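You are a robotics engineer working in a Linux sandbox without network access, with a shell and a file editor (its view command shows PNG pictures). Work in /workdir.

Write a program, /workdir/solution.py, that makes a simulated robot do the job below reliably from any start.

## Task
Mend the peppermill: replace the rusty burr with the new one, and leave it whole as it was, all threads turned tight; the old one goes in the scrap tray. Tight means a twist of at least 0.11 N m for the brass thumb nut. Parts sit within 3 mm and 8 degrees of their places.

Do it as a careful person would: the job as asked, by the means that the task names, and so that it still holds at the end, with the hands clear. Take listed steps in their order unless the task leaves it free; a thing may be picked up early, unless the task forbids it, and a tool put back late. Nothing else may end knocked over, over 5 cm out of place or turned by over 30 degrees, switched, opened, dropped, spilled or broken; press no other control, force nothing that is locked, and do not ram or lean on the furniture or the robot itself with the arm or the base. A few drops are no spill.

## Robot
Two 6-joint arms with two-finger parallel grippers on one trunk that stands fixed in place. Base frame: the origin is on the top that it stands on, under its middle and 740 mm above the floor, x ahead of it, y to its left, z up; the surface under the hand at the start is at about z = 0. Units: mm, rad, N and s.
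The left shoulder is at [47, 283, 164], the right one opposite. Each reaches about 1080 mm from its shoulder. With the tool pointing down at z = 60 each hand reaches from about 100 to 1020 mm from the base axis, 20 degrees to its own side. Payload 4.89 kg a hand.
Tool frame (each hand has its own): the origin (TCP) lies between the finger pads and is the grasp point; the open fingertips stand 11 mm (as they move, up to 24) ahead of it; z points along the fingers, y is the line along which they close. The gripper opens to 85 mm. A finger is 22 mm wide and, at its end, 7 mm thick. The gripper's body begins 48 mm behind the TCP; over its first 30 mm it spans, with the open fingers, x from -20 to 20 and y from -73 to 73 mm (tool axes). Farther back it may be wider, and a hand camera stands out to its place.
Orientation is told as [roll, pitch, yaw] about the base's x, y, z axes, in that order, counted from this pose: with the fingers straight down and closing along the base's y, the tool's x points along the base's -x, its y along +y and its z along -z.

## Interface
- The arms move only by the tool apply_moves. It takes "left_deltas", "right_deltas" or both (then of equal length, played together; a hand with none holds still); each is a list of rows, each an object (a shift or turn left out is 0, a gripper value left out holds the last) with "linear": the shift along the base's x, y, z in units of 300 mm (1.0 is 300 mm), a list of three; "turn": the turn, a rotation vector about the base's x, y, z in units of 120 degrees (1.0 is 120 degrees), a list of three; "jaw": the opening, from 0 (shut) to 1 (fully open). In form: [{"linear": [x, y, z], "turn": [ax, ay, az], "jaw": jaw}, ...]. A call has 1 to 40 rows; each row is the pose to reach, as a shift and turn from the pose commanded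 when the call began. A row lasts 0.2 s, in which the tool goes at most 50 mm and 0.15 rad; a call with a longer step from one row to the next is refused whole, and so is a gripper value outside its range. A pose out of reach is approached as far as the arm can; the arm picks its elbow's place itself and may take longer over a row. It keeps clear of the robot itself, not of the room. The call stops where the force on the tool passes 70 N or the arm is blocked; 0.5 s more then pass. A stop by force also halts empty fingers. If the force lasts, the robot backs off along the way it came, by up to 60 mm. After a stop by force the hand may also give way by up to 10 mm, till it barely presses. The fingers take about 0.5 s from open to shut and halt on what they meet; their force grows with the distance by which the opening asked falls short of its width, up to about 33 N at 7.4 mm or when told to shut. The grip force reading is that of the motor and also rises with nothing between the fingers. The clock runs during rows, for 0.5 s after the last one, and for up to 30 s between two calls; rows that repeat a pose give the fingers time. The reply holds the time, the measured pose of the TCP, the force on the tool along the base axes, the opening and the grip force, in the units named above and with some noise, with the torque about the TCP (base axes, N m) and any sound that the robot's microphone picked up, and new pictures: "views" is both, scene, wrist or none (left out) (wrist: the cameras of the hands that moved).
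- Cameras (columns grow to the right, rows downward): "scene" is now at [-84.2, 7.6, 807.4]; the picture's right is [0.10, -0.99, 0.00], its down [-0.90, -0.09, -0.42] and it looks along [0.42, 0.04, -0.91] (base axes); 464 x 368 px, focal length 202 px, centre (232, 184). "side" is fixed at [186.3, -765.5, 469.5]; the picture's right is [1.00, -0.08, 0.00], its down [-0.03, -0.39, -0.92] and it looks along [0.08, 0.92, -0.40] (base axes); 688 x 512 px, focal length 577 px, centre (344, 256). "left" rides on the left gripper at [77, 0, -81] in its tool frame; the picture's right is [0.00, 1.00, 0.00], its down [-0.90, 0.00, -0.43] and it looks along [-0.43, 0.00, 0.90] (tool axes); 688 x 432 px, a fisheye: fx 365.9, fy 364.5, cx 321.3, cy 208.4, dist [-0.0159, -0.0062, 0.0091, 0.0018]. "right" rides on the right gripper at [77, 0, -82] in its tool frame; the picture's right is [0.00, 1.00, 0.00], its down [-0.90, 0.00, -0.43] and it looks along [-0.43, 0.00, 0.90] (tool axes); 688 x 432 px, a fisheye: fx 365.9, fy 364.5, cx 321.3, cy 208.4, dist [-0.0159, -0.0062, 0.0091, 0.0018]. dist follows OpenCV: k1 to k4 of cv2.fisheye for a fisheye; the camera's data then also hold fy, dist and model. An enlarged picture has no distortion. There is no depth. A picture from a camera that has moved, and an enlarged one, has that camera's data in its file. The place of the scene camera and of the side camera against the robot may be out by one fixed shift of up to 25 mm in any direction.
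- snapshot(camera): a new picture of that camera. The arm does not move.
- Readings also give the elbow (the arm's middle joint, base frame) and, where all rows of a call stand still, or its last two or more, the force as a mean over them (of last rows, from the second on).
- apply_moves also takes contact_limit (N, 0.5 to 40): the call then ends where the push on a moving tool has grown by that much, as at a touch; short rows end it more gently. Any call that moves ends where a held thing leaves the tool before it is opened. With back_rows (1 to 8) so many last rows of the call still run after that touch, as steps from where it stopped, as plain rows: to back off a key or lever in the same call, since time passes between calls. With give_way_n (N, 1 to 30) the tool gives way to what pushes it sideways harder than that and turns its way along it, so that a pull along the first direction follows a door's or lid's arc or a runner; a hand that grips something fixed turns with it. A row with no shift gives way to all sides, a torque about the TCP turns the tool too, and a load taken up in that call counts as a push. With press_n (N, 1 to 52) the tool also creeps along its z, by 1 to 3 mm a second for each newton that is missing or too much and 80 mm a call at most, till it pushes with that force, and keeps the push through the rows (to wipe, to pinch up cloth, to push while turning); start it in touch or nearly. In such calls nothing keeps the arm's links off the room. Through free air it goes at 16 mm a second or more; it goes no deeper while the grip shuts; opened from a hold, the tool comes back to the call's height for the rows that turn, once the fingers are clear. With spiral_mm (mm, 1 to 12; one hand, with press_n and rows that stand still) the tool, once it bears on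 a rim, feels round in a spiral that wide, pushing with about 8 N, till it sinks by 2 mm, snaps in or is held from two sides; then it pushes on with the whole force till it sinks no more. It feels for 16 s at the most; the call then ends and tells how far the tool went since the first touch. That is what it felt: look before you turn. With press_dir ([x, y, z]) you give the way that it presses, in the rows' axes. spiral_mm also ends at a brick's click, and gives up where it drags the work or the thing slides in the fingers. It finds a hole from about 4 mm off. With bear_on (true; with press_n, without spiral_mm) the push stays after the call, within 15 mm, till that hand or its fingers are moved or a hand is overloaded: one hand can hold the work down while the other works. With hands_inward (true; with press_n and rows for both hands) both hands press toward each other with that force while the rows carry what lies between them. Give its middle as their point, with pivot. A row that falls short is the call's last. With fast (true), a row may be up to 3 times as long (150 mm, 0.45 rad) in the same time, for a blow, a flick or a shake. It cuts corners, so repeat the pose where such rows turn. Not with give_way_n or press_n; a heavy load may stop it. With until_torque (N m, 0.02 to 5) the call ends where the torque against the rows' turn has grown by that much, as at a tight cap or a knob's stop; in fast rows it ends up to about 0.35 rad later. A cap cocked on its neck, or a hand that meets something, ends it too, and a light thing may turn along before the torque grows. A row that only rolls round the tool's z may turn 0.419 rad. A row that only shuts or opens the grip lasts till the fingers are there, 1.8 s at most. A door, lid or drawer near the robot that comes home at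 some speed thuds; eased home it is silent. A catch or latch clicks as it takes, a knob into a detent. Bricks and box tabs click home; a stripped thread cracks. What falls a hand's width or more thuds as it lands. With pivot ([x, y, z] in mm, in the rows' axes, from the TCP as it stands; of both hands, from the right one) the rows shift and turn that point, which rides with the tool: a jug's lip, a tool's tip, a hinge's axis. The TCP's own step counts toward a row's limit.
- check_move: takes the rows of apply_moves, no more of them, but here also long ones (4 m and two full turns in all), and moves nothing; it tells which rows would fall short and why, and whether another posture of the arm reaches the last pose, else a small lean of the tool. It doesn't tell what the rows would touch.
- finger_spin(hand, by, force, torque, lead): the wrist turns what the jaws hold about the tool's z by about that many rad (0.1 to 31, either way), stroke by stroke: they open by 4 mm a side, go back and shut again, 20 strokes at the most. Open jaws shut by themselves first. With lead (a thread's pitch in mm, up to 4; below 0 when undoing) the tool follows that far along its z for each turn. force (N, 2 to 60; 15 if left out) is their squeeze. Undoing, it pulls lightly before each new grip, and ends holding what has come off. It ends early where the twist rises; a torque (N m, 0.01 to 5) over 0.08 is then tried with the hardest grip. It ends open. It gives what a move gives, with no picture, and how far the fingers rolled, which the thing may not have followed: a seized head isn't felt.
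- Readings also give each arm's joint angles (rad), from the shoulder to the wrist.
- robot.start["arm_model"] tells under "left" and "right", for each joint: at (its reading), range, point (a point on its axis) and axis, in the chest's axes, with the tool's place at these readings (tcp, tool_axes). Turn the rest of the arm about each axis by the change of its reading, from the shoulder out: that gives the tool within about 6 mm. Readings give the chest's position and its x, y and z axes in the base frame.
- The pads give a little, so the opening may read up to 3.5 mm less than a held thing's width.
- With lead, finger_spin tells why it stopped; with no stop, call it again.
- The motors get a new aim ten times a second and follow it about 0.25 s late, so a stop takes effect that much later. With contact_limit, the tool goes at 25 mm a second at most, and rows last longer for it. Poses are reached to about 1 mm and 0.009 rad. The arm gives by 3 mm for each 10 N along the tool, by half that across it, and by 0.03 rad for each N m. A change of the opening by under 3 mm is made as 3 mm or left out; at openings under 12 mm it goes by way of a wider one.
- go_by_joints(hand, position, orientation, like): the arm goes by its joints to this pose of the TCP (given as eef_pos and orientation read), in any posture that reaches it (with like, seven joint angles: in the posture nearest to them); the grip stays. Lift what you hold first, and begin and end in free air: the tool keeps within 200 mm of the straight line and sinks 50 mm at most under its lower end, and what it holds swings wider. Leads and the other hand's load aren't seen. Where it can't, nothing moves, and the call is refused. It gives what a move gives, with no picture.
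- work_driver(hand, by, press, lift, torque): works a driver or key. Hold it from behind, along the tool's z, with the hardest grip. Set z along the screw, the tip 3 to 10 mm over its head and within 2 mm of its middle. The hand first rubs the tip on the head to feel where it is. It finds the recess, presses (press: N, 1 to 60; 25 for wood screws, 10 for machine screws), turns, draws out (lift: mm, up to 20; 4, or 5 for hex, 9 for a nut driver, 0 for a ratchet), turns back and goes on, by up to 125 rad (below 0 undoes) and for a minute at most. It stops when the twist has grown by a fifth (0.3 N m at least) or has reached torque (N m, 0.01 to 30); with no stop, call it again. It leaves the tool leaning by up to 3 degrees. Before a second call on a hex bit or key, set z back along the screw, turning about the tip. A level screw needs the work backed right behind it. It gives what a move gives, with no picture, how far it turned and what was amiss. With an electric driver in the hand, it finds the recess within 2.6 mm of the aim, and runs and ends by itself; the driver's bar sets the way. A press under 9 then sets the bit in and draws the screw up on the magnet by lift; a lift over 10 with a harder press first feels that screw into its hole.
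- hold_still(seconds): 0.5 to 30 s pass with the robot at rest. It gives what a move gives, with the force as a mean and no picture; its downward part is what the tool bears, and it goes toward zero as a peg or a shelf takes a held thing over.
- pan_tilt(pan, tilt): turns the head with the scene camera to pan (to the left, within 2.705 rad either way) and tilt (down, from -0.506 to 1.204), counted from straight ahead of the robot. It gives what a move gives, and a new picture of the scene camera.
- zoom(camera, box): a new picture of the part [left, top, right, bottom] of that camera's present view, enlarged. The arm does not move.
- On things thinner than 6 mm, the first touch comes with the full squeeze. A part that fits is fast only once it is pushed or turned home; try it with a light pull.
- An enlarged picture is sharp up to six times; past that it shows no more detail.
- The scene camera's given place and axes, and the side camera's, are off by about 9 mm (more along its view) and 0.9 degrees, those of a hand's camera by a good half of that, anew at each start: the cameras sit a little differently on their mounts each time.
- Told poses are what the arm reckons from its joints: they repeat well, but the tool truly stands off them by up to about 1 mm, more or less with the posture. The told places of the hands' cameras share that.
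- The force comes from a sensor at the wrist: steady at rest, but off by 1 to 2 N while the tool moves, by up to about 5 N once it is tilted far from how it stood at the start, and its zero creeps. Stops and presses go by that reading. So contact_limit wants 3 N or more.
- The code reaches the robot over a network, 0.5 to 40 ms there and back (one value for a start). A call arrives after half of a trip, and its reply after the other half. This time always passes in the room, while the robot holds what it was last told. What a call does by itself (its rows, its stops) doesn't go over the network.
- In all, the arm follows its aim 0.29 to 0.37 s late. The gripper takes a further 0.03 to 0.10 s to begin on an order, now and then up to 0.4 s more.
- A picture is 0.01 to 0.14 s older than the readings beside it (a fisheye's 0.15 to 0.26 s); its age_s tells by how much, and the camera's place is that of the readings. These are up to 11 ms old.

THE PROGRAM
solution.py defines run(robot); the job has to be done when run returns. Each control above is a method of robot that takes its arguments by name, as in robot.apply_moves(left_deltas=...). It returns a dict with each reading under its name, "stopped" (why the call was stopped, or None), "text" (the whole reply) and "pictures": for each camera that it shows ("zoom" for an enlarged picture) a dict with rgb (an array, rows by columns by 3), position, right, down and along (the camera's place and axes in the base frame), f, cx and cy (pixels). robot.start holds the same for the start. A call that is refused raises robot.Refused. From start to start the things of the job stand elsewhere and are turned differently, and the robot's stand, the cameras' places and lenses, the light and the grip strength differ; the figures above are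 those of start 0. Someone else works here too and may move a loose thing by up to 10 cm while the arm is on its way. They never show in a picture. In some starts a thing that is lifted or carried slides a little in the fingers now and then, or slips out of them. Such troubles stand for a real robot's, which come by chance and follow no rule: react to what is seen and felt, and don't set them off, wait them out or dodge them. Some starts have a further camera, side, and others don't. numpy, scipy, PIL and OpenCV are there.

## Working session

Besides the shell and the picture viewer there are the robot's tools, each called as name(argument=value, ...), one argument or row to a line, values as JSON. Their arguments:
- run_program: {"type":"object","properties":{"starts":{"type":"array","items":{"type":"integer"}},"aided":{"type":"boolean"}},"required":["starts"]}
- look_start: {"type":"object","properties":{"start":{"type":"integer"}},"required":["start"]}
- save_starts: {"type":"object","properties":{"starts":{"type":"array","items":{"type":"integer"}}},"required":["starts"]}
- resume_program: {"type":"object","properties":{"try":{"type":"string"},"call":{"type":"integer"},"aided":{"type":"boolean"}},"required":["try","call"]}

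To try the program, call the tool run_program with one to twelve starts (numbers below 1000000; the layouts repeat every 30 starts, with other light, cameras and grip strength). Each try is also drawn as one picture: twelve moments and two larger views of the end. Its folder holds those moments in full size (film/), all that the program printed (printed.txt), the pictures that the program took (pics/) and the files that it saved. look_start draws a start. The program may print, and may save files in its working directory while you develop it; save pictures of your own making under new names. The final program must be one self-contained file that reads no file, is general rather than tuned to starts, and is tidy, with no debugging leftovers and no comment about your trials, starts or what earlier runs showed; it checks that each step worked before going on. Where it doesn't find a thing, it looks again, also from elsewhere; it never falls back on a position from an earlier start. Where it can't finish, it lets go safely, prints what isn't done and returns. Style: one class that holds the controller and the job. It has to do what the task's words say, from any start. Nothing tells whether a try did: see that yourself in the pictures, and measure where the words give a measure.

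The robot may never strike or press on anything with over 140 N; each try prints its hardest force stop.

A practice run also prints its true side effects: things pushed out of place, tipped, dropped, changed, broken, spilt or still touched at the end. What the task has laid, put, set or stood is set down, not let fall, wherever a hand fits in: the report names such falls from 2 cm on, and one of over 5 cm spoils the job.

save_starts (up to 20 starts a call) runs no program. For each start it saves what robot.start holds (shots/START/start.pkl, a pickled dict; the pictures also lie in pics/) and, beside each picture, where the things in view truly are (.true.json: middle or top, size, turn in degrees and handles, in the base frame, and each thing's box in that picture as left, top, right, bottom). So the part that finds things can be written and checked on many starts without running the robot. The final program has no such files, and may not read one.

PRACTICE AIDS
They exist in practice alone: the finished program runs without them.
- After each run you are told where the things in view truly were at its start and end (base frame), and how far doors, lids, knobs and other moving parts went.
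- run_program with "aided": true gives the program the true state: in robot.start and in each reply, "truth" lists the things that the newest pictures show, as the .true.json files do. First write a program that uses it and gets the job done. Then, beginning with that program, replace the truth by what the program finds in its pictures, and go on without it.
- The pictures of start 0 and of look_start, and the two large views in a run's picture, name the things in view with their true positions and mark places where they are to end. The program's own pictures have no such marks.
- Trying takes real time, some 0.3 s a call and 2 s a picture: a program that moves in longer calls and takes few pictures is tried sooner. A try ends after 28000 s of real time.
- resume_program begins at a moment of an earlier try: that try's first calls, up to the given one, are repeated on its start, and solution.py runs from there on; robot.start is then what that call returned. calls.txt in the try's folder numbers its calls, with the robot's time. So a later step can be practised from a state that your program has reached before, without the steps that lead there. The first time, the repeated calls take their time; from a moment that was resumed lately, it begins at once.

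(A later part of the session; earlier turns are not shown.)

```bash
cd /workdir && sed -n 420,860p main.py
```

```text
    def jaws(self, gap):
        self.command([{"jaw": min(gap / 85, 1)}], self.aim)

    def twist(self, angle, rise=0.0, rate=0.4, **options):
        """Rolls the upright hand about its own axis."""
        shares = np.linspace(0, 1, int(np.ceil(abs(angle) / rate)) + 1)[1:]
        rows = [row([0, 0, rise * share], [0, 0, angle * share]) for share in shares]
        return self.command(rows, self.aim @ frame(z=rise, yaw=angle), **options)

    def is_clear(self, poses, gap, margin, ignore=()):
        """Whether the hand, its wrist and what it holds keep off the known things at these poses."""
        points = place(poses, fill(fingers(gap) + GRIPPER_BODY)).reshape(-1, 3)
        wrist = np.vstack([wrist_joints(pose) for pose in poses])
        if wrist[:, 2].min() < WRIST_RADIUS + 20:
            return False
        if self.held:
            points = np.r_[points, place(poses @ self.grip, OUTLINE[self.held][::3, :3]).reshape(-1, 3)]
        return not any(within(place(inv(pose), body), SOLIDS[name], room).any()
                       for name, pose in self.resting().items() if name not in ignore
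                       for body, room in ((points, margin), (wrist, margin + WRIST_RADIUS)))

    def route(self, goal):
        """Up, across at the lowest height that is clear, and down."""
        for z in (CARRY, 280, 340, SURVEY):
            up, over = at_height(self.aim, max(z, self.aim[2, 3])), at_height(goal, max(z, goal[2, 3]))
            if self.is_clear(path(up, over, 20), 85, 12):
                break
        return up, over, goal

    def travel(self, goal):
        up, over, _ = self.route(goal)
        self.move(up, over, at_height(goal, max(goal[2, 3], CARRY - 20)))
        if goal[2, 3] < CARRY - 21:
            self.lower(goal)

    def look_from(self, x, y, z):
        self.approach(*self.route(frame(x, y, z, neutral_yaw(frame(x, y)))))

    def can_reach(self, goal):
        up, over, _ = self.route(goal)
        across = path(up, over, 300)
        poses = np.concatenate([[up], across[::-4][::-1], path(over, goal, 50)])
        return "every row" in self.robot.check_move(right_deltas=self.rows(poses))["text"]

    def choose(self, options, gap, ignore=()):
        """The first of these hand poses that can be lowered into, or None."""
        for margin in (10, 3):
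            for hand in options:
                if abs(wrap(heading(hand) - neutral_yaw(hand))) > 2.9:
                    continue
                descent = frame(z=np.arange(0, 200, 15)) @ hand
                if self.is_clear(descent, gap, margin, ignore) and self.can_reach(hand):
                    return hand
        return None

    # Pictures

    @staticmethod
    def view(picture):
        camera = np.eye(4)
        camera[:3] = np.transpose([picture[key] for key in ("right", "down", "along", "position")])
        image = cv2.GaussianBlur(np.log(np.asarray(picture["rgb"], np.float32) + 14), (0, 0), 1)
        return {"camera": camera, "image": image, "size": np.array(image.shape[1::-1]), "directions": {},
                "focal": np.array([picture["f"], picture.get("fy", picture["f"])]),
                "centre": np.array([picture["cx"], picture["cy"]]),
                "fisheye": picture["dist"] if picture.get("model") == "fisheye" else None}

    def note(self, picture):
        return dict(self.view(picture), hand=self.hand, gap=self.gap)

    def snapshot(self):
        self.rest()
        return self.note(self.robot.snapshot(camera="right")["pictures"]["right"])

    def zoom(self, name, pose, margin):
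        """An enlarged picture of a thing at this pose and of so many mm around it."""
        self.rest()
        points = place(pose, OUTLINE[name][::3, :3])
        points = (points[:, None] + grid([-margin, margin], [-margin, margin], [0])).reshape(-1, 3)
        pixels = self.project(dict(self.lens, camera=self.hand @ self.camera_on_hand), points)
        low, high, size = pixels.min(0), pixels.max(0), self.lens["size"]
        half = int(np.clip((high - low).max() / 2, 60, size.min() / 2))
        u, v = np.clip((low + high) / 2, half, size - half).astype(int).tolist()
        reply = self.robot.zoom(camera="right", box=[u - half, v - half, u + half, v + half])
        return self.note(reply["pictures"]["zoom"])

    def project(self, picture, points, mount=None):
        camera = picture["camera"] @ (self.mount if mount is None else mount)
        local = (points - camera[:3, 3]) @ camera[:3, :3]
        if picture["fisheye"] is None:
            factor = 1 / np.maximum(local[..., 2], 1)
        else:
            radius = np.hypot(local[..., 0], local[..., 1]) + 1e-9
            angle = np.arctan2(radius, local[..., 2])
            factor = angle * np.polyval([*picture["fisheye"][::-1], 1], angle ** 2) / radius
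        return picture["centre"] + picture["focal"] * local[..., :2] * factor[..., None]

    def edges_in(self, picture, poses, outline, mount=None):
        """The pixels of outline points, and the outline's normals there."""
        pixels = self.project(picture, place(poses, outline[:, :3]), mount)
        along = self.project(picture, place(poses, outline[:, :3] + 0.1 * outline[:, 3:6]), mount) - pixels
        return pixels, along[..., ::-1] * [1, -1] / (norm(along, axis=-1, keepdims=True) + 1e-9)

    @staticmethod
    def in_frame(picture, pixels):
        return ((pixels > 3) & (pixels < picture["size"] - 4)).all(-1)

    @staticmethod
    def pixels_per_mm(picture, pose):
        return picture["focal"][0] / norm((picture["camera"] - pose)[:3, 3])

    def resting(self):
        return {name: pose for name, pose in self.things.items() if name != self.held and name not in self.lost}

    def visible(self, picture, name, poses):
        """The points of a thing's outline that nothing hides, with the things at these poses."""
        scene = {**self.resting(), **({self.held: picture["hand"] @ self.grip} if self.held else {}), **poses}
        pose = scene.pop(name)
        blockers = [(scene[other], SOLIDS[other]) for other in scene
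                    if other in FACE or other == MILL if norm((scene[other] - pose)[:2, 3]) < 150]
        outline = showing(name, pose, (picture["camera"] @ self.mount)[:3, 3],
                          blockers + [(picture["hand"], fingers(picture["gap"]))])
        return outline[self.in_frame(picture, self.project(picture, place(pose, outline[:, :3])))]

    def colour_matches(self, name, picture, points):
        """Which of the points show the colour of this thing."""
        pixels = self.project(picture, points)
        red, green, blue = np.moveaxis(sample(picture["image"], pixels) - self.table_colour, -1, 0)
        (red0, red1), (blue0, blue1) = COLOUR[name]
        return ((red0 < red - green) & (red - green < red1) & (blue0 < blue - green) & (blue - green < blue1)
                & self.in_frame(picture, pixels))

    def agreement(self, picture, outline, poses, blur):
        """For each pose, how well the picture's edges, blurred by so many mm, run along the outline."""
        blur = round(max(blur * self.pixels_per_mm(picture, poses[len(poses) // 2]), 1))
        if blur not in picture["directions"]:
            dx, dy = (cv2.Sobel(picture["image"], cv2.CV_32F, *order) / 8 for order in ((1, 0), (0, 1)))
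            xx, yy, xy = (dx * dx).sum(2), (dy * dy).sum(2), (dx * dy).sum(2)
            doubled = np.dstack([xx - yy, 2 * xy]) / (xx + yy + 0.04 ** 2)[..., None]
            picture["directions"][blur] = cv2.GaussianBlur(doubled, (0, 0), blur)
        scores = []
        for first in range(0, len(poses), 2000):
            pixels, normals = self.edges_in(picture, poses[first:first + 2000], outline)
            field, nx, ny = sample(picture["directions"][blur], pixels), normals[..., 0], normals[..., 1]
            along = field[..., 0] * (nx * nx - ny * ny) + field[..., 1] * 2 * nx * ny
            scores.append((along * self.in_frame(picture, pixels)).sum(1) / max(len(outline), 1))
        return np.concatenate(scores)

    def sweep(self, picture, poses, about, shifts, blur):
        """Tries the things, as one body, at these shifts in the frame about.

        Returns the few best shifts that differ from each other, and the best score.
        """
        pieces = []
        for name, pose in poses.items():
            outline, local = self.visible(picture, name, poses), inv(about) @ pose
            pieces.append(np.c_[place(local, outline[:, :3]), outline[:, 3:6] @ local[:3, :3].T])
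        outline = np.vstack(pieces)
        shifts = np.pad(shifts, ((0, 0), (0, 6 - shifts.shape[1])))
        scores = self.agreement(picture, outline[::len(outline) // 130 + 1], about @ frame(*shifts.T), blur)
        best, left = [], shifts[np.argsort(-scores)]
        while len(left) and len(best) < 4:
            best.append(left[0])
            left = left[norm((left - left[0]) * [1, 1, 1, 15, 15, 15], axis=1) > 2.5 * blur]
        return best, scores.max()

    @staticmethod
    def nearest_edges(picture, pixels, normals, reach):
        """How far along each normal the best edge within reach lies, in pixels, and a weight for it."""
        steps = np.arange(-np.ceil(reach) - 1.5, np.ceil(reach) + 2)
        probes = pixels[:, None] + steps[:, None] * normals[:, None]
        beside = normals[:, None, ::-1] * [-1.5, 1.5]
        profile = sum(sample(picture["image"], probes + side * beside) for side in (-1, 0, 1)) / 3
        slope, offsets = norm(np.diff(profile, axis=1), axis=2), steps[1:-2] + 0.5
        before, here, after = slope[:, :-2], slope[:, 1:-1], slope[:, 2:]
        peaks = np.where((here >= before) & (here >= after), here, 0)
        best = np.arange(len(pixels)), np.argmax(np.sqrt(peaks) * np.exp(-(offsets / reach) ** 2), axis=1)
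        bend = np.minimum(before[best] - 2 * here[best] + after[best], -1e-6)
        fraction = np.clip((before[best] - after[best]) / bend / 2, -0.5, 0.5)
        return offsets[best[1]] + fraction, np.minimum(peaks[best] / 0.06, 1) ** 2

    def adjust(self, pictures, scene, spread, values, reaches=(1.2, 0.8, 0.5, 0.4)):
        """Draws outlines onto the pictures' edges.

        scene(values) gives the camera's mount and the things' poses; spread tells how far from zero
        each value is likely to be. Returns the values and, for the worst picture, the share of
        outline points that lie on an edge.
        """
        for reach in reaches:
            mount, poses = scene(values)
            nudged = [scene(values + 1e-3 * nudge) for nudge in np.diag(spread)]
            slopes, errors, weights, sources = [], [], [], []
            for index, picture in enumerate(pictures):
                for name, pose in poses.items():
                    outline, scale = self.visible(picture, name, poses), self.pixels_per_mm(picture, pose)
                    pixels, normals = self.edges_in(picture, pose, outline, mount)
                    offsets, weight = self.nearest_edges(picture, pixels, normals, max(reach * scale, 2.5))
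                    moved = [self.project(picture, place(other[name], outline[:, :3]), other_mount)
                             for other_mount, other in nudged]
                    slopes.append(((np.array(moved) - pixels) * normals).sum(2).T / (1e-3 * scale))
                    errors.append(offsets / scale)
                    weights.append(weight)
                    sources.append(np.full(len(outline), index))
            slopes, errors, weights, sources = map(np.concatenate, (slopes, errors, weights, sources))
            change = np.zeros(len(values))
            for _ in range(4):
                trust = 3 * weights / (1 + ((errors - slopes @ change) / (reach / 2)) ** 2) ** 2
                change = np.linalg.solve(slopes.T @ (slopes * trust[:, None]) + np.eye(len(values)),
                                         slopes.T @ (trust * errors) - values / spread)
            values = values + change * spread
        on_edge = weights * (abs(errors - slopes @ change) < 0.3)
        return values, min(on_edge[sources == index].sum() / max((sources == index).sum(), 40)
                           for index in range(len(pictures)))

    def match(self, picture, name, pose, about, shifts, blur, spread):
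        """The pose of one thing, searched for by shifts in the frame about, and how well it fits."""
        def scene(values):
            return self.mount, {name: about @ frame(*values) @ inv(about) @ pose}

        starts = [np.zeros(6)] + self.sweep(picture, {name: pose}, about, shifts, blur)[0]
        fits = [self.adjust([picture], scene, np.array(spread, float), start) for start in starts]
        values, quality = max(fits, key=lambda fit: fit[1] - 0.005 * norm(fit[0] / spread))
        return scene(values)[1][name], quality

    # Finding things

    def on_shaft(self, name):
        foot = (inv(self.things[MILL]) @ self.things[name])[:3, 3]
        return name in self.resting() and norm(foot[:2]) < 7 and foot[2] > 55

    def whole_mill(self):
        return {name: pose for name, pose in self.resting().items()
                if name == MILL or name in SEAT and self.on_shaft(name)}

    def shift_mill(self, motion):
        self.things.update({name: motion @ pose for name, pose in self.whole_mill().items()})

    def take_overview(self, x):
        pictures = []
        for y in (-250, 0, 230):
            self.approach(*self.route(frame(x, y, SURVEY)))
            pictures.append(self.snapshot())
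        ground = grid(np.arange(100, 450, 10), np.arange(-400, 400, 10), [0])
        self.table_colour = np.median(sample(pictures[1]["image"], self.project(pictures[1], ground)), axis=0)
        return pictures

    def find_tray(self, name, pictures):
        """A patch of the tray's colour and size, seen from as nearly above as may be."""
        xs, ys = np.arange(0, 640, 2), np.arange(-620, 620, 2)
        best = 30
        for picture in pictures:
            mask = self.colour_matches(name, picture, grid(xs, ys, [TRAY_RIM[name] * 0.8]))
            mask = cv2.morphologyEx(mask.reshape(len(xs), -1).astype(np.uint8), cv2.MORPH_OPEN, np.ones((3, 3)))
            for contour in cv2.findContours(mask, cv2.RETR_EXTERNAL, cv2.CHAIN_APPROX_SIMPLE)[0]:
                corners = cv2.boxPoints(cv2.minAreaRect(contour))[:, ::-1] * 2 + [xs[0], ys[0]]
                short, long = sorted(np.diff(corners[:3], axis=0), key=norm)
                middle = corners.mean(0)
                error = abs(norm(short) - 109) + abs(norm(long) - 129) + norm(middle - picture["camera"][:2, 3]) / 40
                if error < best:
                    best, self.things[name] = error, frame(*middle, 0, np.arctan2(short[1], short[0]))
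        return best < 30

    def find_leaflet(self, pictures):
        trials = frame(*grid(np.arange(280, 620, 8), span(300, 8), [0], span(0.3, 0.05)).T)
        for blur in (6, 2):
            scores = sum(self.agreement(picture, OUTLINE[LEAFLET][::2], trials, blur) for picture in pictures)
            self.things[LEAFLET] = trials[scores.argmax()]
            trials = self.things[LEAFLET] @ frame(*grid(span(16, 2), span(16, 2), [0], span(0.06, 0.01)).T)

    def find_mill(self, pictures):
        """Looks closely where two views agree on brass at the mill's height, till the mill is seen there."""
        xs, ys = np.arange(100, 600, 4), np.arange(-400, 400, 4)
        cells = grid(xs, ys, [110])
        brass = [cv2.GaussianBlur(self.colour_matches(HOPPER, picture, cells).reshape(len(xs), -1).astype(np.float32),
                                  (0, 0), 5).ravel() for picture in pictures]
        evidence = np.sort(brass, axis=0)[-2] * ~within(place(inv(self.things[LEAFLET]), cells * [1, 1, 0]),
                                                        SOLIDS[LEAFLET], 40)
        stack = {name: frame(z=pose[2, 3]) for name, pose in self.whole_mill().items()}
        self.things = {name: pose for name, pose in self.things.items() if name not in stack}
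        for _ in range(3):
            spot = frame(*cells[evidence.argmax(), :2])
            evidence[norm(cells[:, :2] - spot[:2, 3], axis=1) < 50] = 0
            self.look_from(*spot[:2, 3], 290)
            picture = self.zoom(MILL, spot, 45)
            coarse = grid(span(27, 3), span(27, 3), [0], span(0.3, 0.1))
            fine = grid(span(4, 1), span(4, 1), span(16, 4), span(0.08, 0.04))
            fits = []
            for pose in spot @ frame(yaw=np.arange(12) * np.pi / 6):
                for shifts, blur in ((coarse, 2.5), (fine, 1)):
                    poses = {name: pose @ seat for name, seat in stack.items()}
                    best, score = self.sweep(picture, poses, pose, shifts, blur)
                    pose = pose @ frame(*best[0])
                fits.append((score, pose))
            score, pose = max(fits, key=lambda fit: fit[0])
            if score > 0.2:
                spot = at_height(pose, 0)
                break
        else:
            spot = None
        self.things.update({name: (frame() if spot is None else spot) @ seat for name, seat in stack.items()})
        return spot is not None

    def survey(self):
        """Finds the mill, the trays and the leaflet, from further places if need be."""
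        pictures = []
        for x in (230, 360, 170):
            latest = self.take_overview(x)
            pictures += latest
            self.find_leaflet(latest)
            self.find_tray(SPARES, pictures)
            if self.find_tray(SCRAP, pictures) and self.find_mill(latest):
                self.overview = pictures
                return
        raise RuntimeError("the mill or the scrap tray was not found")

    def calibrate(self):
        """Learns how the camera sits on the hand from five views of the mill; tells if they agree."""
        mill, pictures, equations, offsets = self.things[MILL], [], [], []
        for side, z, turn in ((70, 280, 0), (-70, 280, 0), (0, 200, 0), (0, 200, 2), (0, 200, -2)):
            goal = frame(*mill[:2, 3], z, neutral_yaw(mill) + turn) @ frame(y=side)
            (self.travel if side else self.move)(goal)
            picture = self.zoom(MILL, raised(mill, 20), 15)
            shifts = grid(span(21, 1.5), span(21, 1.5), span(16, 4))
            best, _ = self.sweep(picture, self.whole_mill(), mill, shifts, 1)
            pictures.append(picture)
            equations.append(np.c_[-(picture["camera"] @ self.mount)[:3, :3], np.eye(3)[:, :2]])
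            offsets.append(mill[:3, :3] @ best[0][:3])
        guess = np.linalg.lstsq(np.vstack(equations), np.concatenate(offsets), rcond=None)[0]
        old_mount, start = self.mount, self.whole_mill()

        def scene(values):
            motion = frame(*values[6:8]) @ mill @ frame(yaw=values[8]) @ inv(mill)
            poses = {name: motion @ pose for name, pose in start.items()}
            for name, (x, y, yaw) in ((HOPPER, values[9:12]), (CRANK, values[12:15])):
                poses[name] = poses[name] @ frame(x, y, 0, yaw)
            return old_mount @ frame(*values[:6]), poses

        spread = np.array([8, 8, 8, 0.01, 0.01, 0.01, 20, 20, 0.1, 0.3, 0.3, 0.02, 0.3, 0.3, 0.02])
        values = np.r_[guess[:3], 0, 0, 0, guess[3:], np.zeros(7)]
        for reaches in ((3, 2, 1.5), (1.2, 0.8, 0.5, 0.4)):
            self.mount = scene(values)[0]
            values, quality = self.adjust(pictures, scene, spread, values, reaches)
        self.mount, poses = scene(values) if quality > 0.4 else (old_mount, start)
        self.things.update(poses)
        return quality > 0.4

    def see_mill(self):
        """Measures the mill from where the hand is, and returns the picture."""
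        mill = self.things[MILL]
        picture = self.zoom(MILL, raised(mill, 20), 12)
        for reach, turn, step, needed in ((4, 0.04, 1, 0.6), (30, 0.4, 2, 0.45)):
            shifts = grid(span(reach, step), span(reach, step), [0], span(turn, 0.02 * step))
            spread = (reach, reach, 0.2, turn, 1e-5, 1e-5)
            pose, quality = self.match(picture, MILL, mill, mill, shifts, 0.7 * step, spread)
            if quality > needed:
                self.shift_mill(pose @ inv(mill))
                return picture
        if not any(self.find_mill(self.take_overview(x)) for x in (230, 360)):
            raise RuntimeError("the mill was not found again")
        raise InterruptedError("the mill had moved")

    def is_part(self, name, picture, pose, quality):
        """A close fit will do, except for the burrs, which differ only in colour."""
        if quality > 0.72 and name not in (OLD_BURR, NEW_BURR):
            return True
        face = place(pose, (FACE if is_upright(pose) else FOOT)[name][:, :3])
        return quality > 0.42 and self.colour_matches(name, picture, face).mean() > 0.4

    def see_on_shaft(self, name, picture):
        """Looks for a part at any height on the shaft."""
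        seat, turn = raised(self.things[MILL], SEAT[name]), {HOPPER: np.pi / 2, CRANK: 0.18}.get(name, 0.01)
        pitches = [-0.08, -0.04, 0] if name == CRANK else [0]
        for heights in (np.arange(0, 8), np.arange(8, STUD_TOP - SEAT[name] + 2)):
            shifts = grid([0], [0], heights, span(turn, 0.06), pitches)
            pose, quality = self.match(picture, name, seat, seat, shifts, 0.6, (0.4, 0.4, 30, turn, 0.05, 0.02))
            if self.is_part(name, picture, pose, quality):
                self.things[name] = pose
                self.lost.pop(name, None)
                return True
        return False

    def see_resting(self, name, guesses, reach, needed=0):
        """Looks for a part within so many mm of these poses; returns the pose that fits best, or None."""
        picture = self.zoom(name, guesses[0], reach + 3)
        fits = []
        for guess in guesses:
            turn = min(reach / 35, 0.25) if has_heading(name, guess) else 0.01
            shifts = grid(span(reach, 1), span(reach, 1), [0], span(turn, 0.04))
            spread = (reach, reach, 0.4, turn, 0.002 if is_upright(guess) else 0.02, 0.002)
            fits.append(self.match(picture, name, guess, footing(name, guess), shifts, 0.7, spread))
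        pose, quality = max(fits, key=lambda fit: fit[1])
        return pose if quality > needed and self.is_part(name, picture, pose, quality) else None

    def measure_grip(self, slide=14):
        """Measures how the held part sits between the fingers."""
        name = self.held
        picture = self.zoom(name, self.hand @ self.grip, 4 + slide / 2)
        pose, pads = self.hand @ self.grip, self.hand @ frame(z=-12)
        turn = 0.12 if name in (CRANK, HOPPER) else 0.01
        shifts = grid(span(4, 1), [0], np.arange(-slide, 6), span(turn, 0.04), span(0.25, 0.05))
        pose, quality = self.match(picture, name, pose, pads, shifts, 0.7, (1, 0.3, 5, turn, 0.06, 0.005))
        if quality > 0.5:
            self.grip = inv(self.hand) @ pose
        return quality > 0.5

    def floor_at(self, points):
        """The height of what a part would stand on at these places."""
        z = np.zeros(len(points))
        for name, floor in TRAY_FLOOR.items():
            if name in self.things:
                z[within(place(inv(self.things[name]), points), [box(-55, 55, -65, 65, -99, 999)], 0)] = floor
        z[within(place(inv(self.things[MILL]), points), [block(43, -99, 999)], 0)] = SEAT[HOPPER]
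        return z

    def scan(self, name, middle, needed):
        """Looks from above for a part lying any way up around this place; it must fit better than needed."""
        self.look_from(*middle, 290)
        picture = self.snapshot()
        cells = grid(span(170, 2.5), span(170, 2.5), [0]) + [*middle, 0]
        cells[:, 2] = self.floor_at(cells)
        contrast = norm(cv2.morphologyEx(picture["image"], cv2.MORPH_GRADIENT, np.ones((3, 3))), axis=2)
        busy = cv2.GaussianBlur(contrast, (0, 0), 5)
        cells = cells[sample(busy, self.project(picture, cells + [0, 0, HEIGHT[name] * 0.7])) > 0.12]
        for other, pose in self.resting().items():
            cells = cells[~within(place(inv(pose), cells + [0, 0, 4]), SOLIDS[other], 10 if other in SEAT else 2)]
        if not len(cells):
            return False
        ways, eye = ways_to_lie(name, heading(self.lost[name])), np.array([0, 0, picture["camera"][2, 3]])
        outlines = [showing(name, way, eye) for way in ways]
        scores = np.array([self.agreement(picture, outline[::len(outline) // 70 + 1], frame(*cells.T) @ way, 1.2)
                           for way, outline in zip(ways, outlines)])
        for _ in range(4):
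            spot = cells[scores.max(0).argmax()]
            near = norm(cells - spot, axis=1) < 20
            guesses = [frame(*cells[near][scores[way, near].argmax()]) @ ways[way]
                       for way in np.argsort(-scores[:, near].max(1))[:20]]
            scores[:, near] = -1
            if self.see_resting(name, guesses, 7) is None:
                continue
            close = self.choose([frame(*spot[:2], z, neutral_yaw(frame(*spot)) + turn)
                                 for z in (spot[2] + 120, CARRY, 290) for turn in (0, 1.2, -1.2)], 85)
```

```bash
cd /workdir && sed -n 860,1320p main.py
```

```text
                                 for z in (spot[2] + 120, CARRY, 290) for turn in (0, 1.2, -1.2)], 85)
            if close is not None:
                self.travel(close)
            pose = self.see_resting(name, guesses, 7, needed)
            if pose is not None:
                self.things[name] = pose
                del self.lost[name]
                return True
            self.look_from(*middle, 290)
        return False

    def search(self, name):
        """Finds a lost part: on the mill, around the place where it was last, or anywhere on the table."""
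        last = self.lost[name][:2, 3]
        self.jaws(85)
        if norm(last - self.things[MILL][:2, 3]) < 60:
            self.travel(at_height(self.things[MILL], CARRY))
            if self.see_on_shaft(name, self.see_mill()):
                return
        places = sorted(grid([190, 390], [-330, -110, 110, 330]), key=lambda middle: norm(middle - last))
        for needed in (0.55, 0):
            if any(self.scan(name, middle, needed) for middle in [np.maximum(last, [170, -500])] + places):
                return
        raise RuntimeError(f"the {name} was not found")

    # Handling the parts

    @staticmethod
    def opening(name):
        return 85 if name == HOPPER else WIDTH[name] + 17

    @staticmethod
    def grasp_at(tips, lean):
        """The hand's pose over a footing, with the fingertips so high above it."""
        pinch = tips + 5.5 * np.cos(lean) + 11 * abs(np.sin(lean))
        return frame(z=pinch, pitch=lean) @ frame(z=TIPS - 5.5)

    def proper_grasps(self, name, pose):
        """Poses of the hand, best first: as upright as can be, or so as to stand a fallen part up."""
        if name == CRANK or abs(pose[2, 2]) < 0.8:
            turns = [0, np.pi]
        else:
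            turns = [0, np.pi, 1.57, -1.57, 0.8, -0.8, 2.4, -2.4] if name == HOPPER else BETWEEN_FLUTES
        level, tips, leans = footing(name, pose), TIPS_ABOVE_FOOT[name], LEANS
        if not is_upright(pose):
            tips, leans = min(tips, 9), LEANS + (-0.5, 0.7)
        hands = [level @ frame(yaw=turn) @ self.grasp_at(tips, lean) for lean in leans for turn in turns]
        if not is_upright(pose) and not is_capsized(name, pose):
            hands.sort(key=lambda hand: -(righting(name, inv(hand) @ pose) @ inv(hand) @ pose)[2, 2].round(2))
        return hands

    def makeshift_grasps(self, name, pose):
        """Poses of the hand that serve only to take a part out of a tight spot."""
        level = footing(name, pose)
        spots = place(pose, np.array([PINCH[name]] + [(0, 0, 6)] * (name == CRANK)))
        return [frame(x, y, level[2, 3], heading(level) + turn) @ self.grasp_at(tips, lean)
                for tips in (4, 12) for lean in LEANS for turn in TWELFTHS for x, y, _ in spots]

    def plan_grasp(self, name):
        """The hand's pose in the frame of the part's footing."""
        pose, on_shaft = self.things[name], self.on_shaft(name)
        touched = self.whole_mill() if on_shaft else [name]
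        hand = self.choose(self.proper_grasps(name, pose), self.opening(name), touched)
        if hand is None and not on_shaft:
            hand = self.choose(self.makeshift_grasps(name, pose), self.opening(name))
        if hand is None:
            self.lost[name] = pose
            raise InterruptedError(f"the hand cannot get at the {name}")
        return inv(footing(name, pose)) @ hand

    def locate(self, name, reach=6):
        """Measures a part that should be close to its known place; returns its footing."""
        pose = self.things[name]
        if self.on_shaft(name):
            missing = not self.see_on_shaft(name, self.see_mill())
        else:
            seen = self.see_resting(name, [pose], reach)
            self.things[name] = pose if seen is None else seen
            missing = seen is None and is_upright(pose)
        if missing:
            self.lost[name] = pose
            raise InterruptedError(f"the {name} is not where it was")
        return footing(name, self.things[name])

    def pick(self, name):
        if name == NUT and self.on_shaft(NUT):
            return self.unscrew()
        grasp, on_shaft = self.plan_grasp(name), self.on_shaft(name)
        pose = self.things[name]
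        hover = CARRY - 20 if on_shaft else bounds(name, pose)[1][2] + TIPS + 14
        self.jaws(self.opening(name))
        self.travel(at_height(footing(name, pose) @ grasp, hover))
        hand = self.locate(name, 12) @ grasp
        self.move(at_height(hand, hover))
        self.lower(hand)
        self.settle(hand, 0.5)
        if not on_shaft:
            hand = self.locate(name, 3) @ grasp
            if norm((self.hand - hand)[:3, 3]) > 1:
                self.feel(hand)
        self.close_on(name)
        self.move(raised(self.aim, 75 if on_shaft else 40), step=12)

    def close_on(self, name):
        pose, on_shaft = self.things[name], self.on_shaft(name)
        self.jaws(0)
        if not (self.jaws_fit(name) if on_shaft else 8 < self.gap < self.opening(name) - 5):
            self.jaws(self.opening(name))
            self.lost[name] = pose
            raise InterruptedError(f"the fingers missed the {name}")
        self.held, self.held_width, self.grip = name, self.gap, inv(self.hand) @ pose
        off_centre = (inv(self.hand) @ raised(footing(name, pose), 8))[1, 3]
        self.grip[1, 3] -= off_centre * (abs(off_centre) < 9)

    def jaws_fit(self, name):
        return -3.5 < self.gap - WIDTH[name] < 2.2

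    def holds_properly(self):
        return is_upright(self.grip) and norm(self.grip[:2, 3]) < 25 and self.jaws_fit(self.held)

    def let_go(self, floor):
        """Opens the fingers, clear of the surface at this height, and leaves the part where it is."""
        lowest = place(self.hand, fill(fingers(self.opening(self.held))))[:, 2].min()
        if lowest < floor + 0.7:
            self.move(raised(self.aim, floor + 1 - lowest))
        name, self.held = self.held, None
        self.things[name] = self.hand @ self.grip
        self.jaws(self.opening(name))

    def holding_at(self, target):
        """The hand's pose that puts the held part at the target."""
        return target @ inv(self.grip)

    def set_down(self, targets):
        """Puts the held part at the first of these poses that the hand can get to."""
        name, stands_for_sure = self.held, self.holds_properly()
        for target in targets:
            if self.choose([self.holding_at(target)], self.opening(name), [SCRAP] * (name == OLD_BURR)) is not None:
                break
        else:
            raise RuntimeError(f"the hand cannot get to a place for the {name}")
        self.travel(raised(self.holding_at(target), 50))
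        measured = self.measure_grip()
        hand = self.holding_at(target)
        if measured:
            self.lower(raised(hand, 8))
        self.feel(raised(hand, -4), step=2, force=3)
        floor = self.floor_at(target[None, :3, 3])[0]
        self.let_go(floor)
        self.things[name] = frame(*self.things[name][:2, 3], floor, heading(self.things[name]))
        if not stands_for_sure:
            self.lost[name] = self.things[name]
        self.move(self.aim @ frame(z=HEIGHT[name] + 12), step=15)
        if stands_for_sure:
            self.locate(name)

    def free_spots(self, enough):
        """Places on the bare table, best first: with up to so much room round them, and near the mill."""
        cells = grid(np.arange(110, 520, 10), np.arange(-420, 330, 10), [2])
        room = np.minimum(LEANING_REACH - norm(cells[:, :2] - ARM_AXIS, axis=1), enough)
        for name, pose in self.resting().items():
            for margin in range(enough + 30, -10, -5):
                near = within(place(inv(pose), cells), SOLIDS[name], margin)
                room[near] = np.minimum(room[near], margin - 25 * (name == MILL))
        for middle, radius in ROBOT_FEET:
            room = np.minimum(room, norm(cells[:, :2] - middle, axis=1) - radius)
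        bare = np.zeros(len(cells), bool)
        for picture in self.overview:
            pixels = self.project(picture, cells)
            shade = sample(picture["image"], pixels) - self.table_colour
            bare |= self.in_frame(picture, pixels) & (np.ptp(shade, axis=1) < 0.25) & (shade[:, 1] > -0.7)
        merit = 8 * room - norm(cells[:, :2] - self.things[MILL][:2, 3], axis=1) - 1000 * ~bare
        spots, left = [], cells[np.argsort(-merit), :2]
        while len(spots) < 24:
            spots.append(frame(*left[0]))
            left = left[norm(left - left[0], axis=1) > 35]
        return spots

    def ways_to_put(self, name, spot):
        """Turns for the held part: upright if it can be, else with its top toward the arm for the next grasp."""
        if is_upright(self.grip):
            return frame(yaw=heading(self.things[MILL]) + np.array([0, -0.8, 0.8]))
        yaws = neutral_yaw(spot) + np.array([0, -1.2, 1.2, -2.3, 2.3])
        turns = frame(yaw=yaws) @ righting(name, self.grip) @ self.grip
        if is_upright(turns[0]):
            return turns
        return sorted(turns, key=lambda turn: turn[:2, 2] @ (spot[:2, 3] - ARM_AXIS))[:3]

    def park(self, name):
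        """Puts the held part down on a free spot of the table."""
        spots = self.free_spots(85 if is_upright(self.grip) else 140)
        as_held = [spot @ lying(name, frame(yaw=neutral_yaw(spot)) @ self.grip) for spot in spots]
        self.set_down([spot @ lying(name, turn) for spot in spots for turn in self.ways_to_put(name, spot)] + as_held)

    def scrap(self, name):
        """Stands the held part in the scrap tray."""
        for _ in range(3):
            before = self.things[SCRAP]
            self.look_from(max(before[0, 3] + 25, 230), before[1, 3] - 20, 280)
            if not self.find_tray(SCRAP, [self.snapshot()]) and not self.find_tray(SCRAP, self.take_overview(230)):
                raise RuntimeError("the scrap tray was not found again")
            if norm((self.things[SCRAP] - before)[:2, 3]) < 20:
                break
        x, y = self.things[SCRAP][:2, 3]
        self.set_down([frame(x + further, y, TRAY_FLOOR[SCRAP], yaw)
                       for further in (0, 12, 24) for yaw in (1.8, 2.35, 1.05, 3, 0)])

    def held_foot(self):
        """The middle of the held part's foot in the mill's frame."""
        return (inv(self.things[MILL]) @ self.hand @ self.grip)[:3, 3]

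    def fit(self, name):
        """Lowers the held part over the shaft, and lets go only once it is down."""
        seat = NUT_LOOSE if name == NUT else SEAT[name]
        turns = {CRANK: [0], HOPPER: [0, np.pi]}.get(name, TWELFTHS)
        for turn in turns:
            hand = self.holding_at(self.things[MILL] @ frame(z=seat, yaw=turn))
            if self.choose([hand], self.opening(name), self.whole_mill()) is not None:
                break
        else:
            self.park(name)
            raise InterruptedError(f"the {name} has to be gripped anew")

        def target(z):
            return self.holding_at(self.things[MILL] @ frame(z=z, yaw=turn))

        self.travel(at_height(target(seat) @ frame(x=45, y=45 * (name == CRANK)), CARRY))
        self.see_mill()
        measured = self.measure_grip()
        if measured:
            self.move(at_height(target(seat), CARRY), step=20)
            self.lower(target(STUD_TOP + 10))
        if not measured or not self.measure_grip():
            self.park(name)
            raise InterruptedError(f"the {name} sits askew in the fingers")
        self.move(target(STUD_TOP + 4))
        self.settle(target(STUD_TOP + 4))
        self.feel(target(seat - 1.5), step=3, force=3.5)
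        for _ in range(3):
            if self.held_foot()[2] < seat + 1.5:
                break
            self.command([{}] * 5, self.aim, press_n=6, spiral_mm=3, press_dir=[0, 0, -1])
            self.measure_grip(slide=4)
        self.measure_grip(slide=4)
        foot = self.held_foot()
        if foot[2] > seat + 2 or norm(foot[:2]) > 6:
            self.move(raised(self.aim, STUD_TOP + 25 - foot[2]), step=10)
            raise InterruptedError(f"the {name} did not go down on the shaft")
        self.let_go(RING_TOP)
        self.move(at_height(self.aim, CARRY - 20), step=20)
        self.locate(name)

    def is_parked(self, name):
        return is_upright(self.things[name]) and self.things[name][2, 3] < 15

    def is_scrapped(self, name):
        middle = place(inv(self.things[SCRAP]) @ self.things[name], np.array([0, 0, HEIGHT[name] / 2]))
        return within(middle, [box(-45, 45, -55, 55, 0, 25)], 0).all()

    def is_fitted(self, name):
        seat = NUT_LOOSE if name == NUT else SEAT[name]
        return self.on_shaft(name) and (self.things[name] - self.things[MILL])[2, 3] < seat + 2

    def bring(self, name, deliver, has_arrived):
        """Takes a part from wherever it is to where it belongs."""
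        for _ in range(16):
            try:
                if name in self.lost:
                    self.search(name)
                if self.held != name:
                    if has_arrived(name):
                        return
                    self.pick(name)
                (deliver if self.holds_properly() else self.park)(name)
            except InterruptedError as setback:
                print(f"{setback}; trying again")
        raise RuntimeError(f"the {name} could not be brought to its place")

    # The thumb nut

    def grip_nut(self, foot, turn):
        """Shuts the fingers on the nut, with the wrist turned so far from its middle."""
        mill = self.things[MILL]
        hand = frame(*mill[:2, 3], mill[2, 3] + foot + TIPS + 2.5, neutral_yaw(mill) + turn)
        self.jaws(WIDTH[NUT] + 12)
        if norm((self.aim - hand)[:3, 3]) > 5:
            self.move(at_height(hand, CARRY - 20))
            self.lower(hand)
        else:
            back = neutral_yaw(mill) + wrap(heading(self.aim) - neutral_yaw(mill))
            self.twist(neutral_yaw(mill) + turn - back)
            self.move(hand)
        self.settle(hand, 0.6)
        self.rest()
        unloaded = self.state["right_mean force"][2], self.state["right_moment"][2]
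        self.jaws(0)
        if not self.jaws_fit(NUT):
            raise InterruptedError("the fingers missed the nut")
        return unloaded

    def measure_nut(self):
        """Looks at the nut from above; returns its foot's height on the shaft."""
        self.jaws(self.opening(NUT))
        self.travel(at_height(self.things[MILL], CARRY - 20))
        return (self.locate(NUT) - self.things[MILL])[2, 3]

    def nut_comes_off(self, unloaded):
        """Pulls lightly on the gripped nut."""
        start = self.aim
        for lift in (2, 4):
            self.follow(np.array([raised(start, lift)] * 4))
            if self.state["right_mean force"][2] - unloaded < -3:
                self.follow(np.array([start]))
                return False
        return True

    def unscrew(self):
        """Undoes the nut stroke by stroke, and ends holding it."""
        foot = self.measure_nut()
        for stroke in range(11):
            unloaded, _ = self.grip_nut(min(foot, NUT_LOOSE), -STROKE / 2)
            if stroke or foot < NUT_LOOSE - 0.8:
                self.twist(STROKE, PITCH, until_torque=0.15 if foot > SEAT[NUT] + 2 else 1)
                foot += PITCH * STROKE / (2 * np.pi)
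            if foot > NUT_LOOSE - 0.8 and self.nut_comes_off(unloaded):
                self.held, self.held_width, self.grip = NUT, self.gap, frame(z=-TIPS - 2.5)
                self.move(raised(self.aim, 30), step=10)
                return
        raise InterruptedError("the nut did not come off")

    def torque_up(self, foot):
        """Turns the nut on in small steps; returns the most twist felt."""
        _, unloaded = self.grip_nut(foot, 0.5)
        most = 0
        for _ in range(14):
            self.twist(-0.05, rate=0.025)
            most = max(most, self.state["right_moment"][2] - unloaded)
            if most >= TIGHT_AIM:
                break
        return most

    def run_down(self, foot):
        """Screws the nut down till it resists, slowly over the last turns."""
        for _ in range(10):
            self.grip_nut(max(foot, SEAT[NUT]), STROKE / 2)
            rate = 0.4 if foot > SEAT[NUT] + 2 else 0.08
            for _ in range(2):
                if self.twist(-STROKE / 2, -PITCH / 2, rate, until_torque=0.08):
                    return
            foot -= PITCH * STROKE / (2 * np.pi)

    def crank_is_straight(self):
        seen = self.see_on_shaft(CRANK, self.see_mill())
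        return seen and abs(heading(inv(self.things[MILL]) @ self.things[CRANK])) < 0.06

    def straighten_crank(self):
        """Eases the nut, and centres the crank in its play by closing the fingers round its knob."""
        self.grip_nut(SEAT[NUT], 0)
        self.twist(0.5, rate=0.1)
        self.jaws(46)
        knob = self.things[MILL] @ frame(x=-60, z=SEAT[CRANK] + 18 + TIPS)
        self.travel(knob)
        for gap in (36, 29, 23, 46):
            self.jaws(gap)
        self.move(at_height(self.aim, CARRY - 20), step=20)

    def tighten(self):
        """Ends only when the nut is felt to be tight and seen to be down, on a straight crank."""
        twist = 0
        for _ in range(8):
            try:
                self.bring(NUT, self.fit, self.is_fitted)
                foot = self.measure_nut()
                if foot < SEAT[NUT] + 1 and twist >= TIGHT_ENOUGH:
                    if self.crank_is_straight():
                        return
                    self.straighten_crank()
                twist = 0
                self.run_down(foot)
                twist = self.torque_up(SEAT[NUT])
            except InterruptedError as setback:
                print(f"{setback}; trying again")
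        raise RuntimeError("the nut did not come tight on a straight crank")

    # The job

    def get_ready(self):
        """Lifts the left arm out of the way, finds the things and calibrates the camera."""
        shift = LEFT_REST - self.state["left_eef_pos"]
        shares = np.linspace(0, 1, int(norm(shift) / 40) + 2)[1:]
        self.state = self.robot.apply_moves(left_deltas=[row(shift * share, LEFT_TURN * share) for share in shares])
        self.move(at_height(self.aim, SURVEY))
        self.things = {MILL: frame(), **{name: frame(z=SEAT[name]) for name in (OLD_BURR, HOPPER, CRANK, NUT)}}
        for _ in range(3):
            self.survey()
            if self.calibrate():
                break
        else:
            raise RuntimeError("the mill was not seen clearly")
        self.find_tray(SPARES, self.overview)
        spares = self.things.get(SPARES, self.things[MILL])
        self.things[NEW_BURR] = raised(facing(spares, self.things[MILL]), TRAY_FLOOR[SPARES])
        if SPARES not in self.things:
            self.lost[NEW_BURR] = self.things[NEW_BURR]

    def withdraw(self):
        """Puts down what the hand still holds, and lifts the open hand clear."""
        if self.held:
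            self.park(self.held)
        self.jaws(self.gap + 17)
        self.move(at_height(self.aim, max(self.aim[2, 3], 330)))

    def run(self):
        steps = [("find the things", self.get_ready)]
        steps += [(f"take off the {name}", lambda name=name: self.bring(name, self.park, self.is_parked))
                  for name in (NUT, CRANK, HOPPER)]
        steps += [("scrap the rusty burr", lambda: self.bring(OLD_BURR, self.scrap, self.is_scrapped))]
        steps += [(f"fit the {name}", lambda name=name: self.bring(name, self.fit, self.is_fitted))
                  for name in (NEW_BURR, HOPPER, CRANK, NUT)]
        steps += [("tighten the thumb nut", self.tighten)]
        troubles = (RuntimeError, InterruptedError, ValueError, self.robot.Refused)
        for index, (_, step) in enumerate(steps):
            try:
                step()
            except troubles as reason:
                print(f"Stopped: {reason}. Not done: {', '.join(label for label, _ in steps[index:])}.")
                break
        else:
            print("The mill is mended.")
        try:
            self.withdraw()
        except troubles as reason:
            print(f"The hand is not clear: {reason}.")


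def run(robot):
    MillMender(robot).run()
```

run_program(
  starts=[61,63,66,70,74,79],
  aided=true,
)

```text
start 61: the program ran to its end; ended at 1076 s after 656 calls; force stops 0; side effects: none; picture: runs/035_start61/film.png
truly, at the start (base frame, mm): peppermill body middle [424.0, 99.0, 69.0], turned -37.0 degrees; new burr middle [320.0, -334.0, 19.0], turned -105.0 degrees; brass hopper middle [424.0, 99.0, 89.0], turned -37.0 degrees; mill crank middle [448.0, 81.0, 130.0], turned -37.0 degrees; brass thumb nut middle [424.0, 99.0, 137.0], turned -37.0 degrees; rusty burr middle [424.0, 99.0, 79.0], turned -37.0 degrees; mill scrap top [483.0, 291.0, 4.0], turned -70.0 degrees; scrap tray middle [483.0, 291.0, 11.0], turned -70.0 degrees; peppermill leaflet middle [619.0, -12.0, 133.0], turned -89.0 degrees
truly, at the end (base frame, mm): peppermill body middle [423.0, 98.0, 69.0], turned -38.0 degrees; new burr middle [423.0, 98.0, 79.0], turned -38.0 degrees; brass hopper middle [422.0, 98.0, 89.0], turned -38.0 degrees; mill crank middle [447.0, 80.0, 130.0], turned -38.0 degrees; brass thumb nut middle [423.0, 98.0, 136.0], turned 57.0 degrees; rusty burr middle [483.0, 290.0, 18.0], turned -77.0 degrees; mill scrap top [483.0, 291.0, 4.0], turned -70.0 degrees; peppermill leaflet middle [619.0, -12.0, 133.0], turned -89.0 degrees; scrap tray middle [483.0, 291.0, 11.0], turned -70.0 degrees
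the thumb nut slipped out of the fingers; trying again
the thumb nut slipped out of the fingers; trying again
the thumb nut slipped out of the fingers; trying again
the hopper slipped out of the fingers; trying again
the hopper slipped out of the fingers; trying again
The mill is mended.

start 63: the program ran to its end; ended at 719 s after 480 calls; force stops 0; side effects: none; picture: runs/035_start63/film.png
truly, at the start (base frame, mm): peppermill body middle [233.0, -51.0, 69.0], turned -124.0 degrees; new burr middle [142.0, -248.0, 19.0], turned -80.0 degrees; brass hopper middle [233.0, -51.0, 89.0], turned -124.0 degrees; mill crank middle [217.0, -77.0, 130.0], turned -124.0 degrees; brass thumb nut middle [233.0, -51.0, 137.0], turned -124.0 degrees; rusty burr middle [233.0, -51.0, 79.0], turned -124.0 degrees; mill scrap top [218.0, 284.0, 4.0], turned -119.0 degrees; peppermill leaflet middle [454.0, 140.0, 133.0], turned -84.0 degrees
truly, at the end (base frame, mm): peppermill body middle [234.0, -52.0, 69.0], turned -124.0 degrees; new burr middle [233.0, -52.0, 79.0], turned -125.0 degrees; brass hopper middle [234.0, -52.0, 89.0], turned -124.0 degrees; mill crank middle [217.0, -77.0, 130.0], turned -124.0 degrees; brass thumb nut middle [234.0, -52.0, 136.0], turned -161.0 degrees; rusty burr middle [218.0, 284.0, 18.0], turned -77.0 degrees; mill scrap top [218.0, 284.0, 4.0], turned -119.0 degrees; peppermill leaflet middle [454.0, 140.0, 133.0], turned -84.0 degrees; blue spares tray middle [142.0, -248.0, 6.0], turned -80.0 degrees
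the hopper is not where it was; trying again
the hopper slipped out of the fingers; trying again
The mill is mended.

start 66: the program ran to its end; ended at 1308 s after 781 calls; force stops 0; side effects: none; picture: runs/035_start66/film.png
truly, at the start (base frame, mm): peppermill body middle [264.0, -86.0, 69.0], turned -91.0 degrees; new burr middle [199.0, -269.0, 19.0], turned -101.0 degrees; brass hopper middle [264.0, -86.0, 89.0], turned -91.0 degrees; mill crank middle [264.0, -116.0, 130.0], turned -91.0 degrees; brass thumb nut middle [264.0, -86.0, 137.0], turned -91.0 degrees; rusty burr middle [264.0, -86.0, 79.0], turned -91.0 degrees; mill scrap top [278.0, 380.0, 4.0], turned -53.0 degrees; peppermill leaflet middle [504.0, 171.0, 133.0], turned -91.0 degrees
truly, at the end (base frame, mm): peppermill body middle [264.0, -86.0, 69.0], turned -91.0 degrees; new burr middle [264.0, -85.0, 79.0], turned -91.0 degrees; brass hopper middle [264.0, -85.0, 89.0], turned -91.0 degrees; mill crank middle [264.0, -116.0, 130.0], turned -91.0 degrees; brass thumb nut middle [264.0, -86.0, 136.0], turned -53.0 degrees; rusty burr middle [278.0, 380.0, 18.0], turned -77.0 degrees; mill scrap top [278.0, 380.0, 4.0], turned -53.0 degrees; blue spares tray middle [200.0, -269.0, 6.0], turned -101.0 degrees; peppermill leaflet middle [504.0, 172.0, 133.0], turned -91.0 degrees
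the thumb nut slipped out of the fingers; trying again
the crank slipped out of the fingers; trying again
The mill is mended.

start 70: the program ran to its end; ended at 1191 s after 654 calls; force stops 0; side effects: none; picture: runs/035_start70/film.png
truly, at the start (base frame, mm): peppermill body middle [268.0, -164.0, 69.0], turned -27.0 degrees; new burr middle [234.0, -333.0, 19.0], turned -103.0 degrees; brass hopper middle [268.0, -164.0, 89.0], turned -27.0 degrees; mill crank middle [295.0, -178.0, 130.0], turned -27.0 degrees; brass thumb nut middle [268.0, -164.0, 137.0], turned -27.0 degrees; rusty burr middle [268.0, -164.0, 79.0], turned -27.0 degrees; mill scrap top [166.0, 167.0, 4.0], turned -72.0 degrees; peppermill leaflet middle [477.0, -104.0, 133.0], turned -89.0 degrees
truly, at the end (base frame, mm): peppermill body middle [267.0, -165.0, 69.0], turned -26.0 degrees; new burr middle [234.0, -333.0, 19.0], turned -103.0 degrees; brass hopper middle [268.0, -165.0, 89.0], turned -26.0 degrees; mill crank middle [382.0, -408.0, 8.0], turned 46.0 degrees; brass thumb nut middle [290.0, 0.0, 10.0], turned 62.0 degrees; rusty burr middle [268.0, -165.0, 79.0], turned -26.0 degrees; mill scrap top [166.0, 167.0, 4.0], turned -72.0 degrees; blue spares tray middle [234.0, -333.0, 6.0], turned -103.0 degrees; peppermill leaflet middle [477.0, -104.0, 133.0], turned -89.0 degrees
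the crank slipped out of the fingers; trying again
Stopped: the crank could not be brought to its place. Not done: take off the crank, take off the hopper, scrap the rusty burr, fit the new burr, fit the hopper, fit the crank, fit the thumb nut, tighten the thumb nut.

start 74: the program ran to its end; ended at 683 s after 423 calls; force stops 0; side effects: mill old burr was dropped, not set down; picture: runs/035_start74/film.png
truly, at the start (base frame, mm): peppermill body middle [341.0, 38.0, 69.0], turned -124.0 degrees; new burr middle [276.0, -285.0, 19.0], turned -82.0 degrees; brass hopper middle [341.0, 38.0, 89.0], turned -124.0 degrees; mill crank middle [324.0, 13.0, 130.0], turned -124.0 degrees; brass thumb nut middle [341.0, 38.0, 137.0], turned -124.0 degrees; rusty burr middle [341.0, 38.0, 79.0], turned -124.0 degrees; mill scrap top [290.0, 325.0, 4.0], turned -65.0 degrees; peppermill leaflet middle [556.0, -15.0, 133.0], turned -98.0 degrees
truly, at the end (base frame, mm): peppermill body middle [341.0, 38.0, 69.0], turned -124.0 degrees; new burr middle [341.0, 38.0, 79.0], turned -124.0 degrees; brass hopper middle [341.0, 38.0, 89.0], turned -124.0 degrees; mill crank middle [324.0, 13.0, 130.0], turned -124.0 degrees; brass thumb nut middle [341.0, 38.0, 136.0], turned -161.0 degrees; rusty burr middle [316.0, 304.0, 18.0], turned -103.0 degrees; mill scrap top [290.0, 325.0, 4.0], turned -65.0 degrees; peppermill leaflet middle [556.0, -15.0, 133.0], turned -98.0 degrees; scrap tray middle [290.0, 325.0, 11.0], turned -65.0 degrees
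the crank slipped out of the fingers; trying again
the rusty burr slipped out of the fingers; trying again
The mill is mended.

start 79: the program ran to its end; ended at 897 s after 628 calls; force stops 0; side effects: mill old burr was dropped, not set down; picture: runs/035_start79/film.png
truly, at the start (base frame, mm): peppermill body middle [152.0, 67.0, 69.0], turned -60.0 degrees; new burr middle [206.0, -333.0, 19.0], turned -63.0 degrees; brass hopper middle [152.0, 67.0, 89.0], turned -60.0 degrees; mill crank middle [167.0, 41.0, 130.0], turned -60.0 degrees; brass thumb nut middle [152.0, 67.0, 137.0], turned -60.0 degrees; mill scrap top [176.0, 282.0, 4.0], turned -121.0 degrees; peppermill leaflet middle [452.0, -42.0, 133.0], turned -93.0 degrees
truly, at the end (base frame, mm): peppermill body middle [151.0, 67.0, 69.0], turned -59.0 degrees; new burr middle [151.0, 67.0, 79.0], turned -59.0 degrees; brass hopper middle [151.0, 68.0, 89.0], turned 121.0 degrees; mill crank middle [166.0, 41.0, 130.0], turned -61.0 degrees; brass thumb nut middle [151.0, 67.0, 136.0], turned -49.0 degrees; rusty burr middle [133.0, 313.0, 20.0], turned -120.0 degrees; mill scrap top [170.0, 285.0, 4.0], turned -120.0 degrees; scrap tray middle [170.0, 285.0, 11.0], turned -120.0 degrees; peppermill leaflet middle [452.0, -42.0, 133.0], turned -93.0 degrees
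truly, parts that move: cream tart box lid flap turns from 90 (shut) to 0 (open) degrees: 0 at the start, 0 to 0 on the way, 0 at the end
the rusty burr slipped out of the fingers; trying again
the hopper slipped out of the fingers; trying again
the hopper slipped out of the fingers; trying again
The mill is mended.
```

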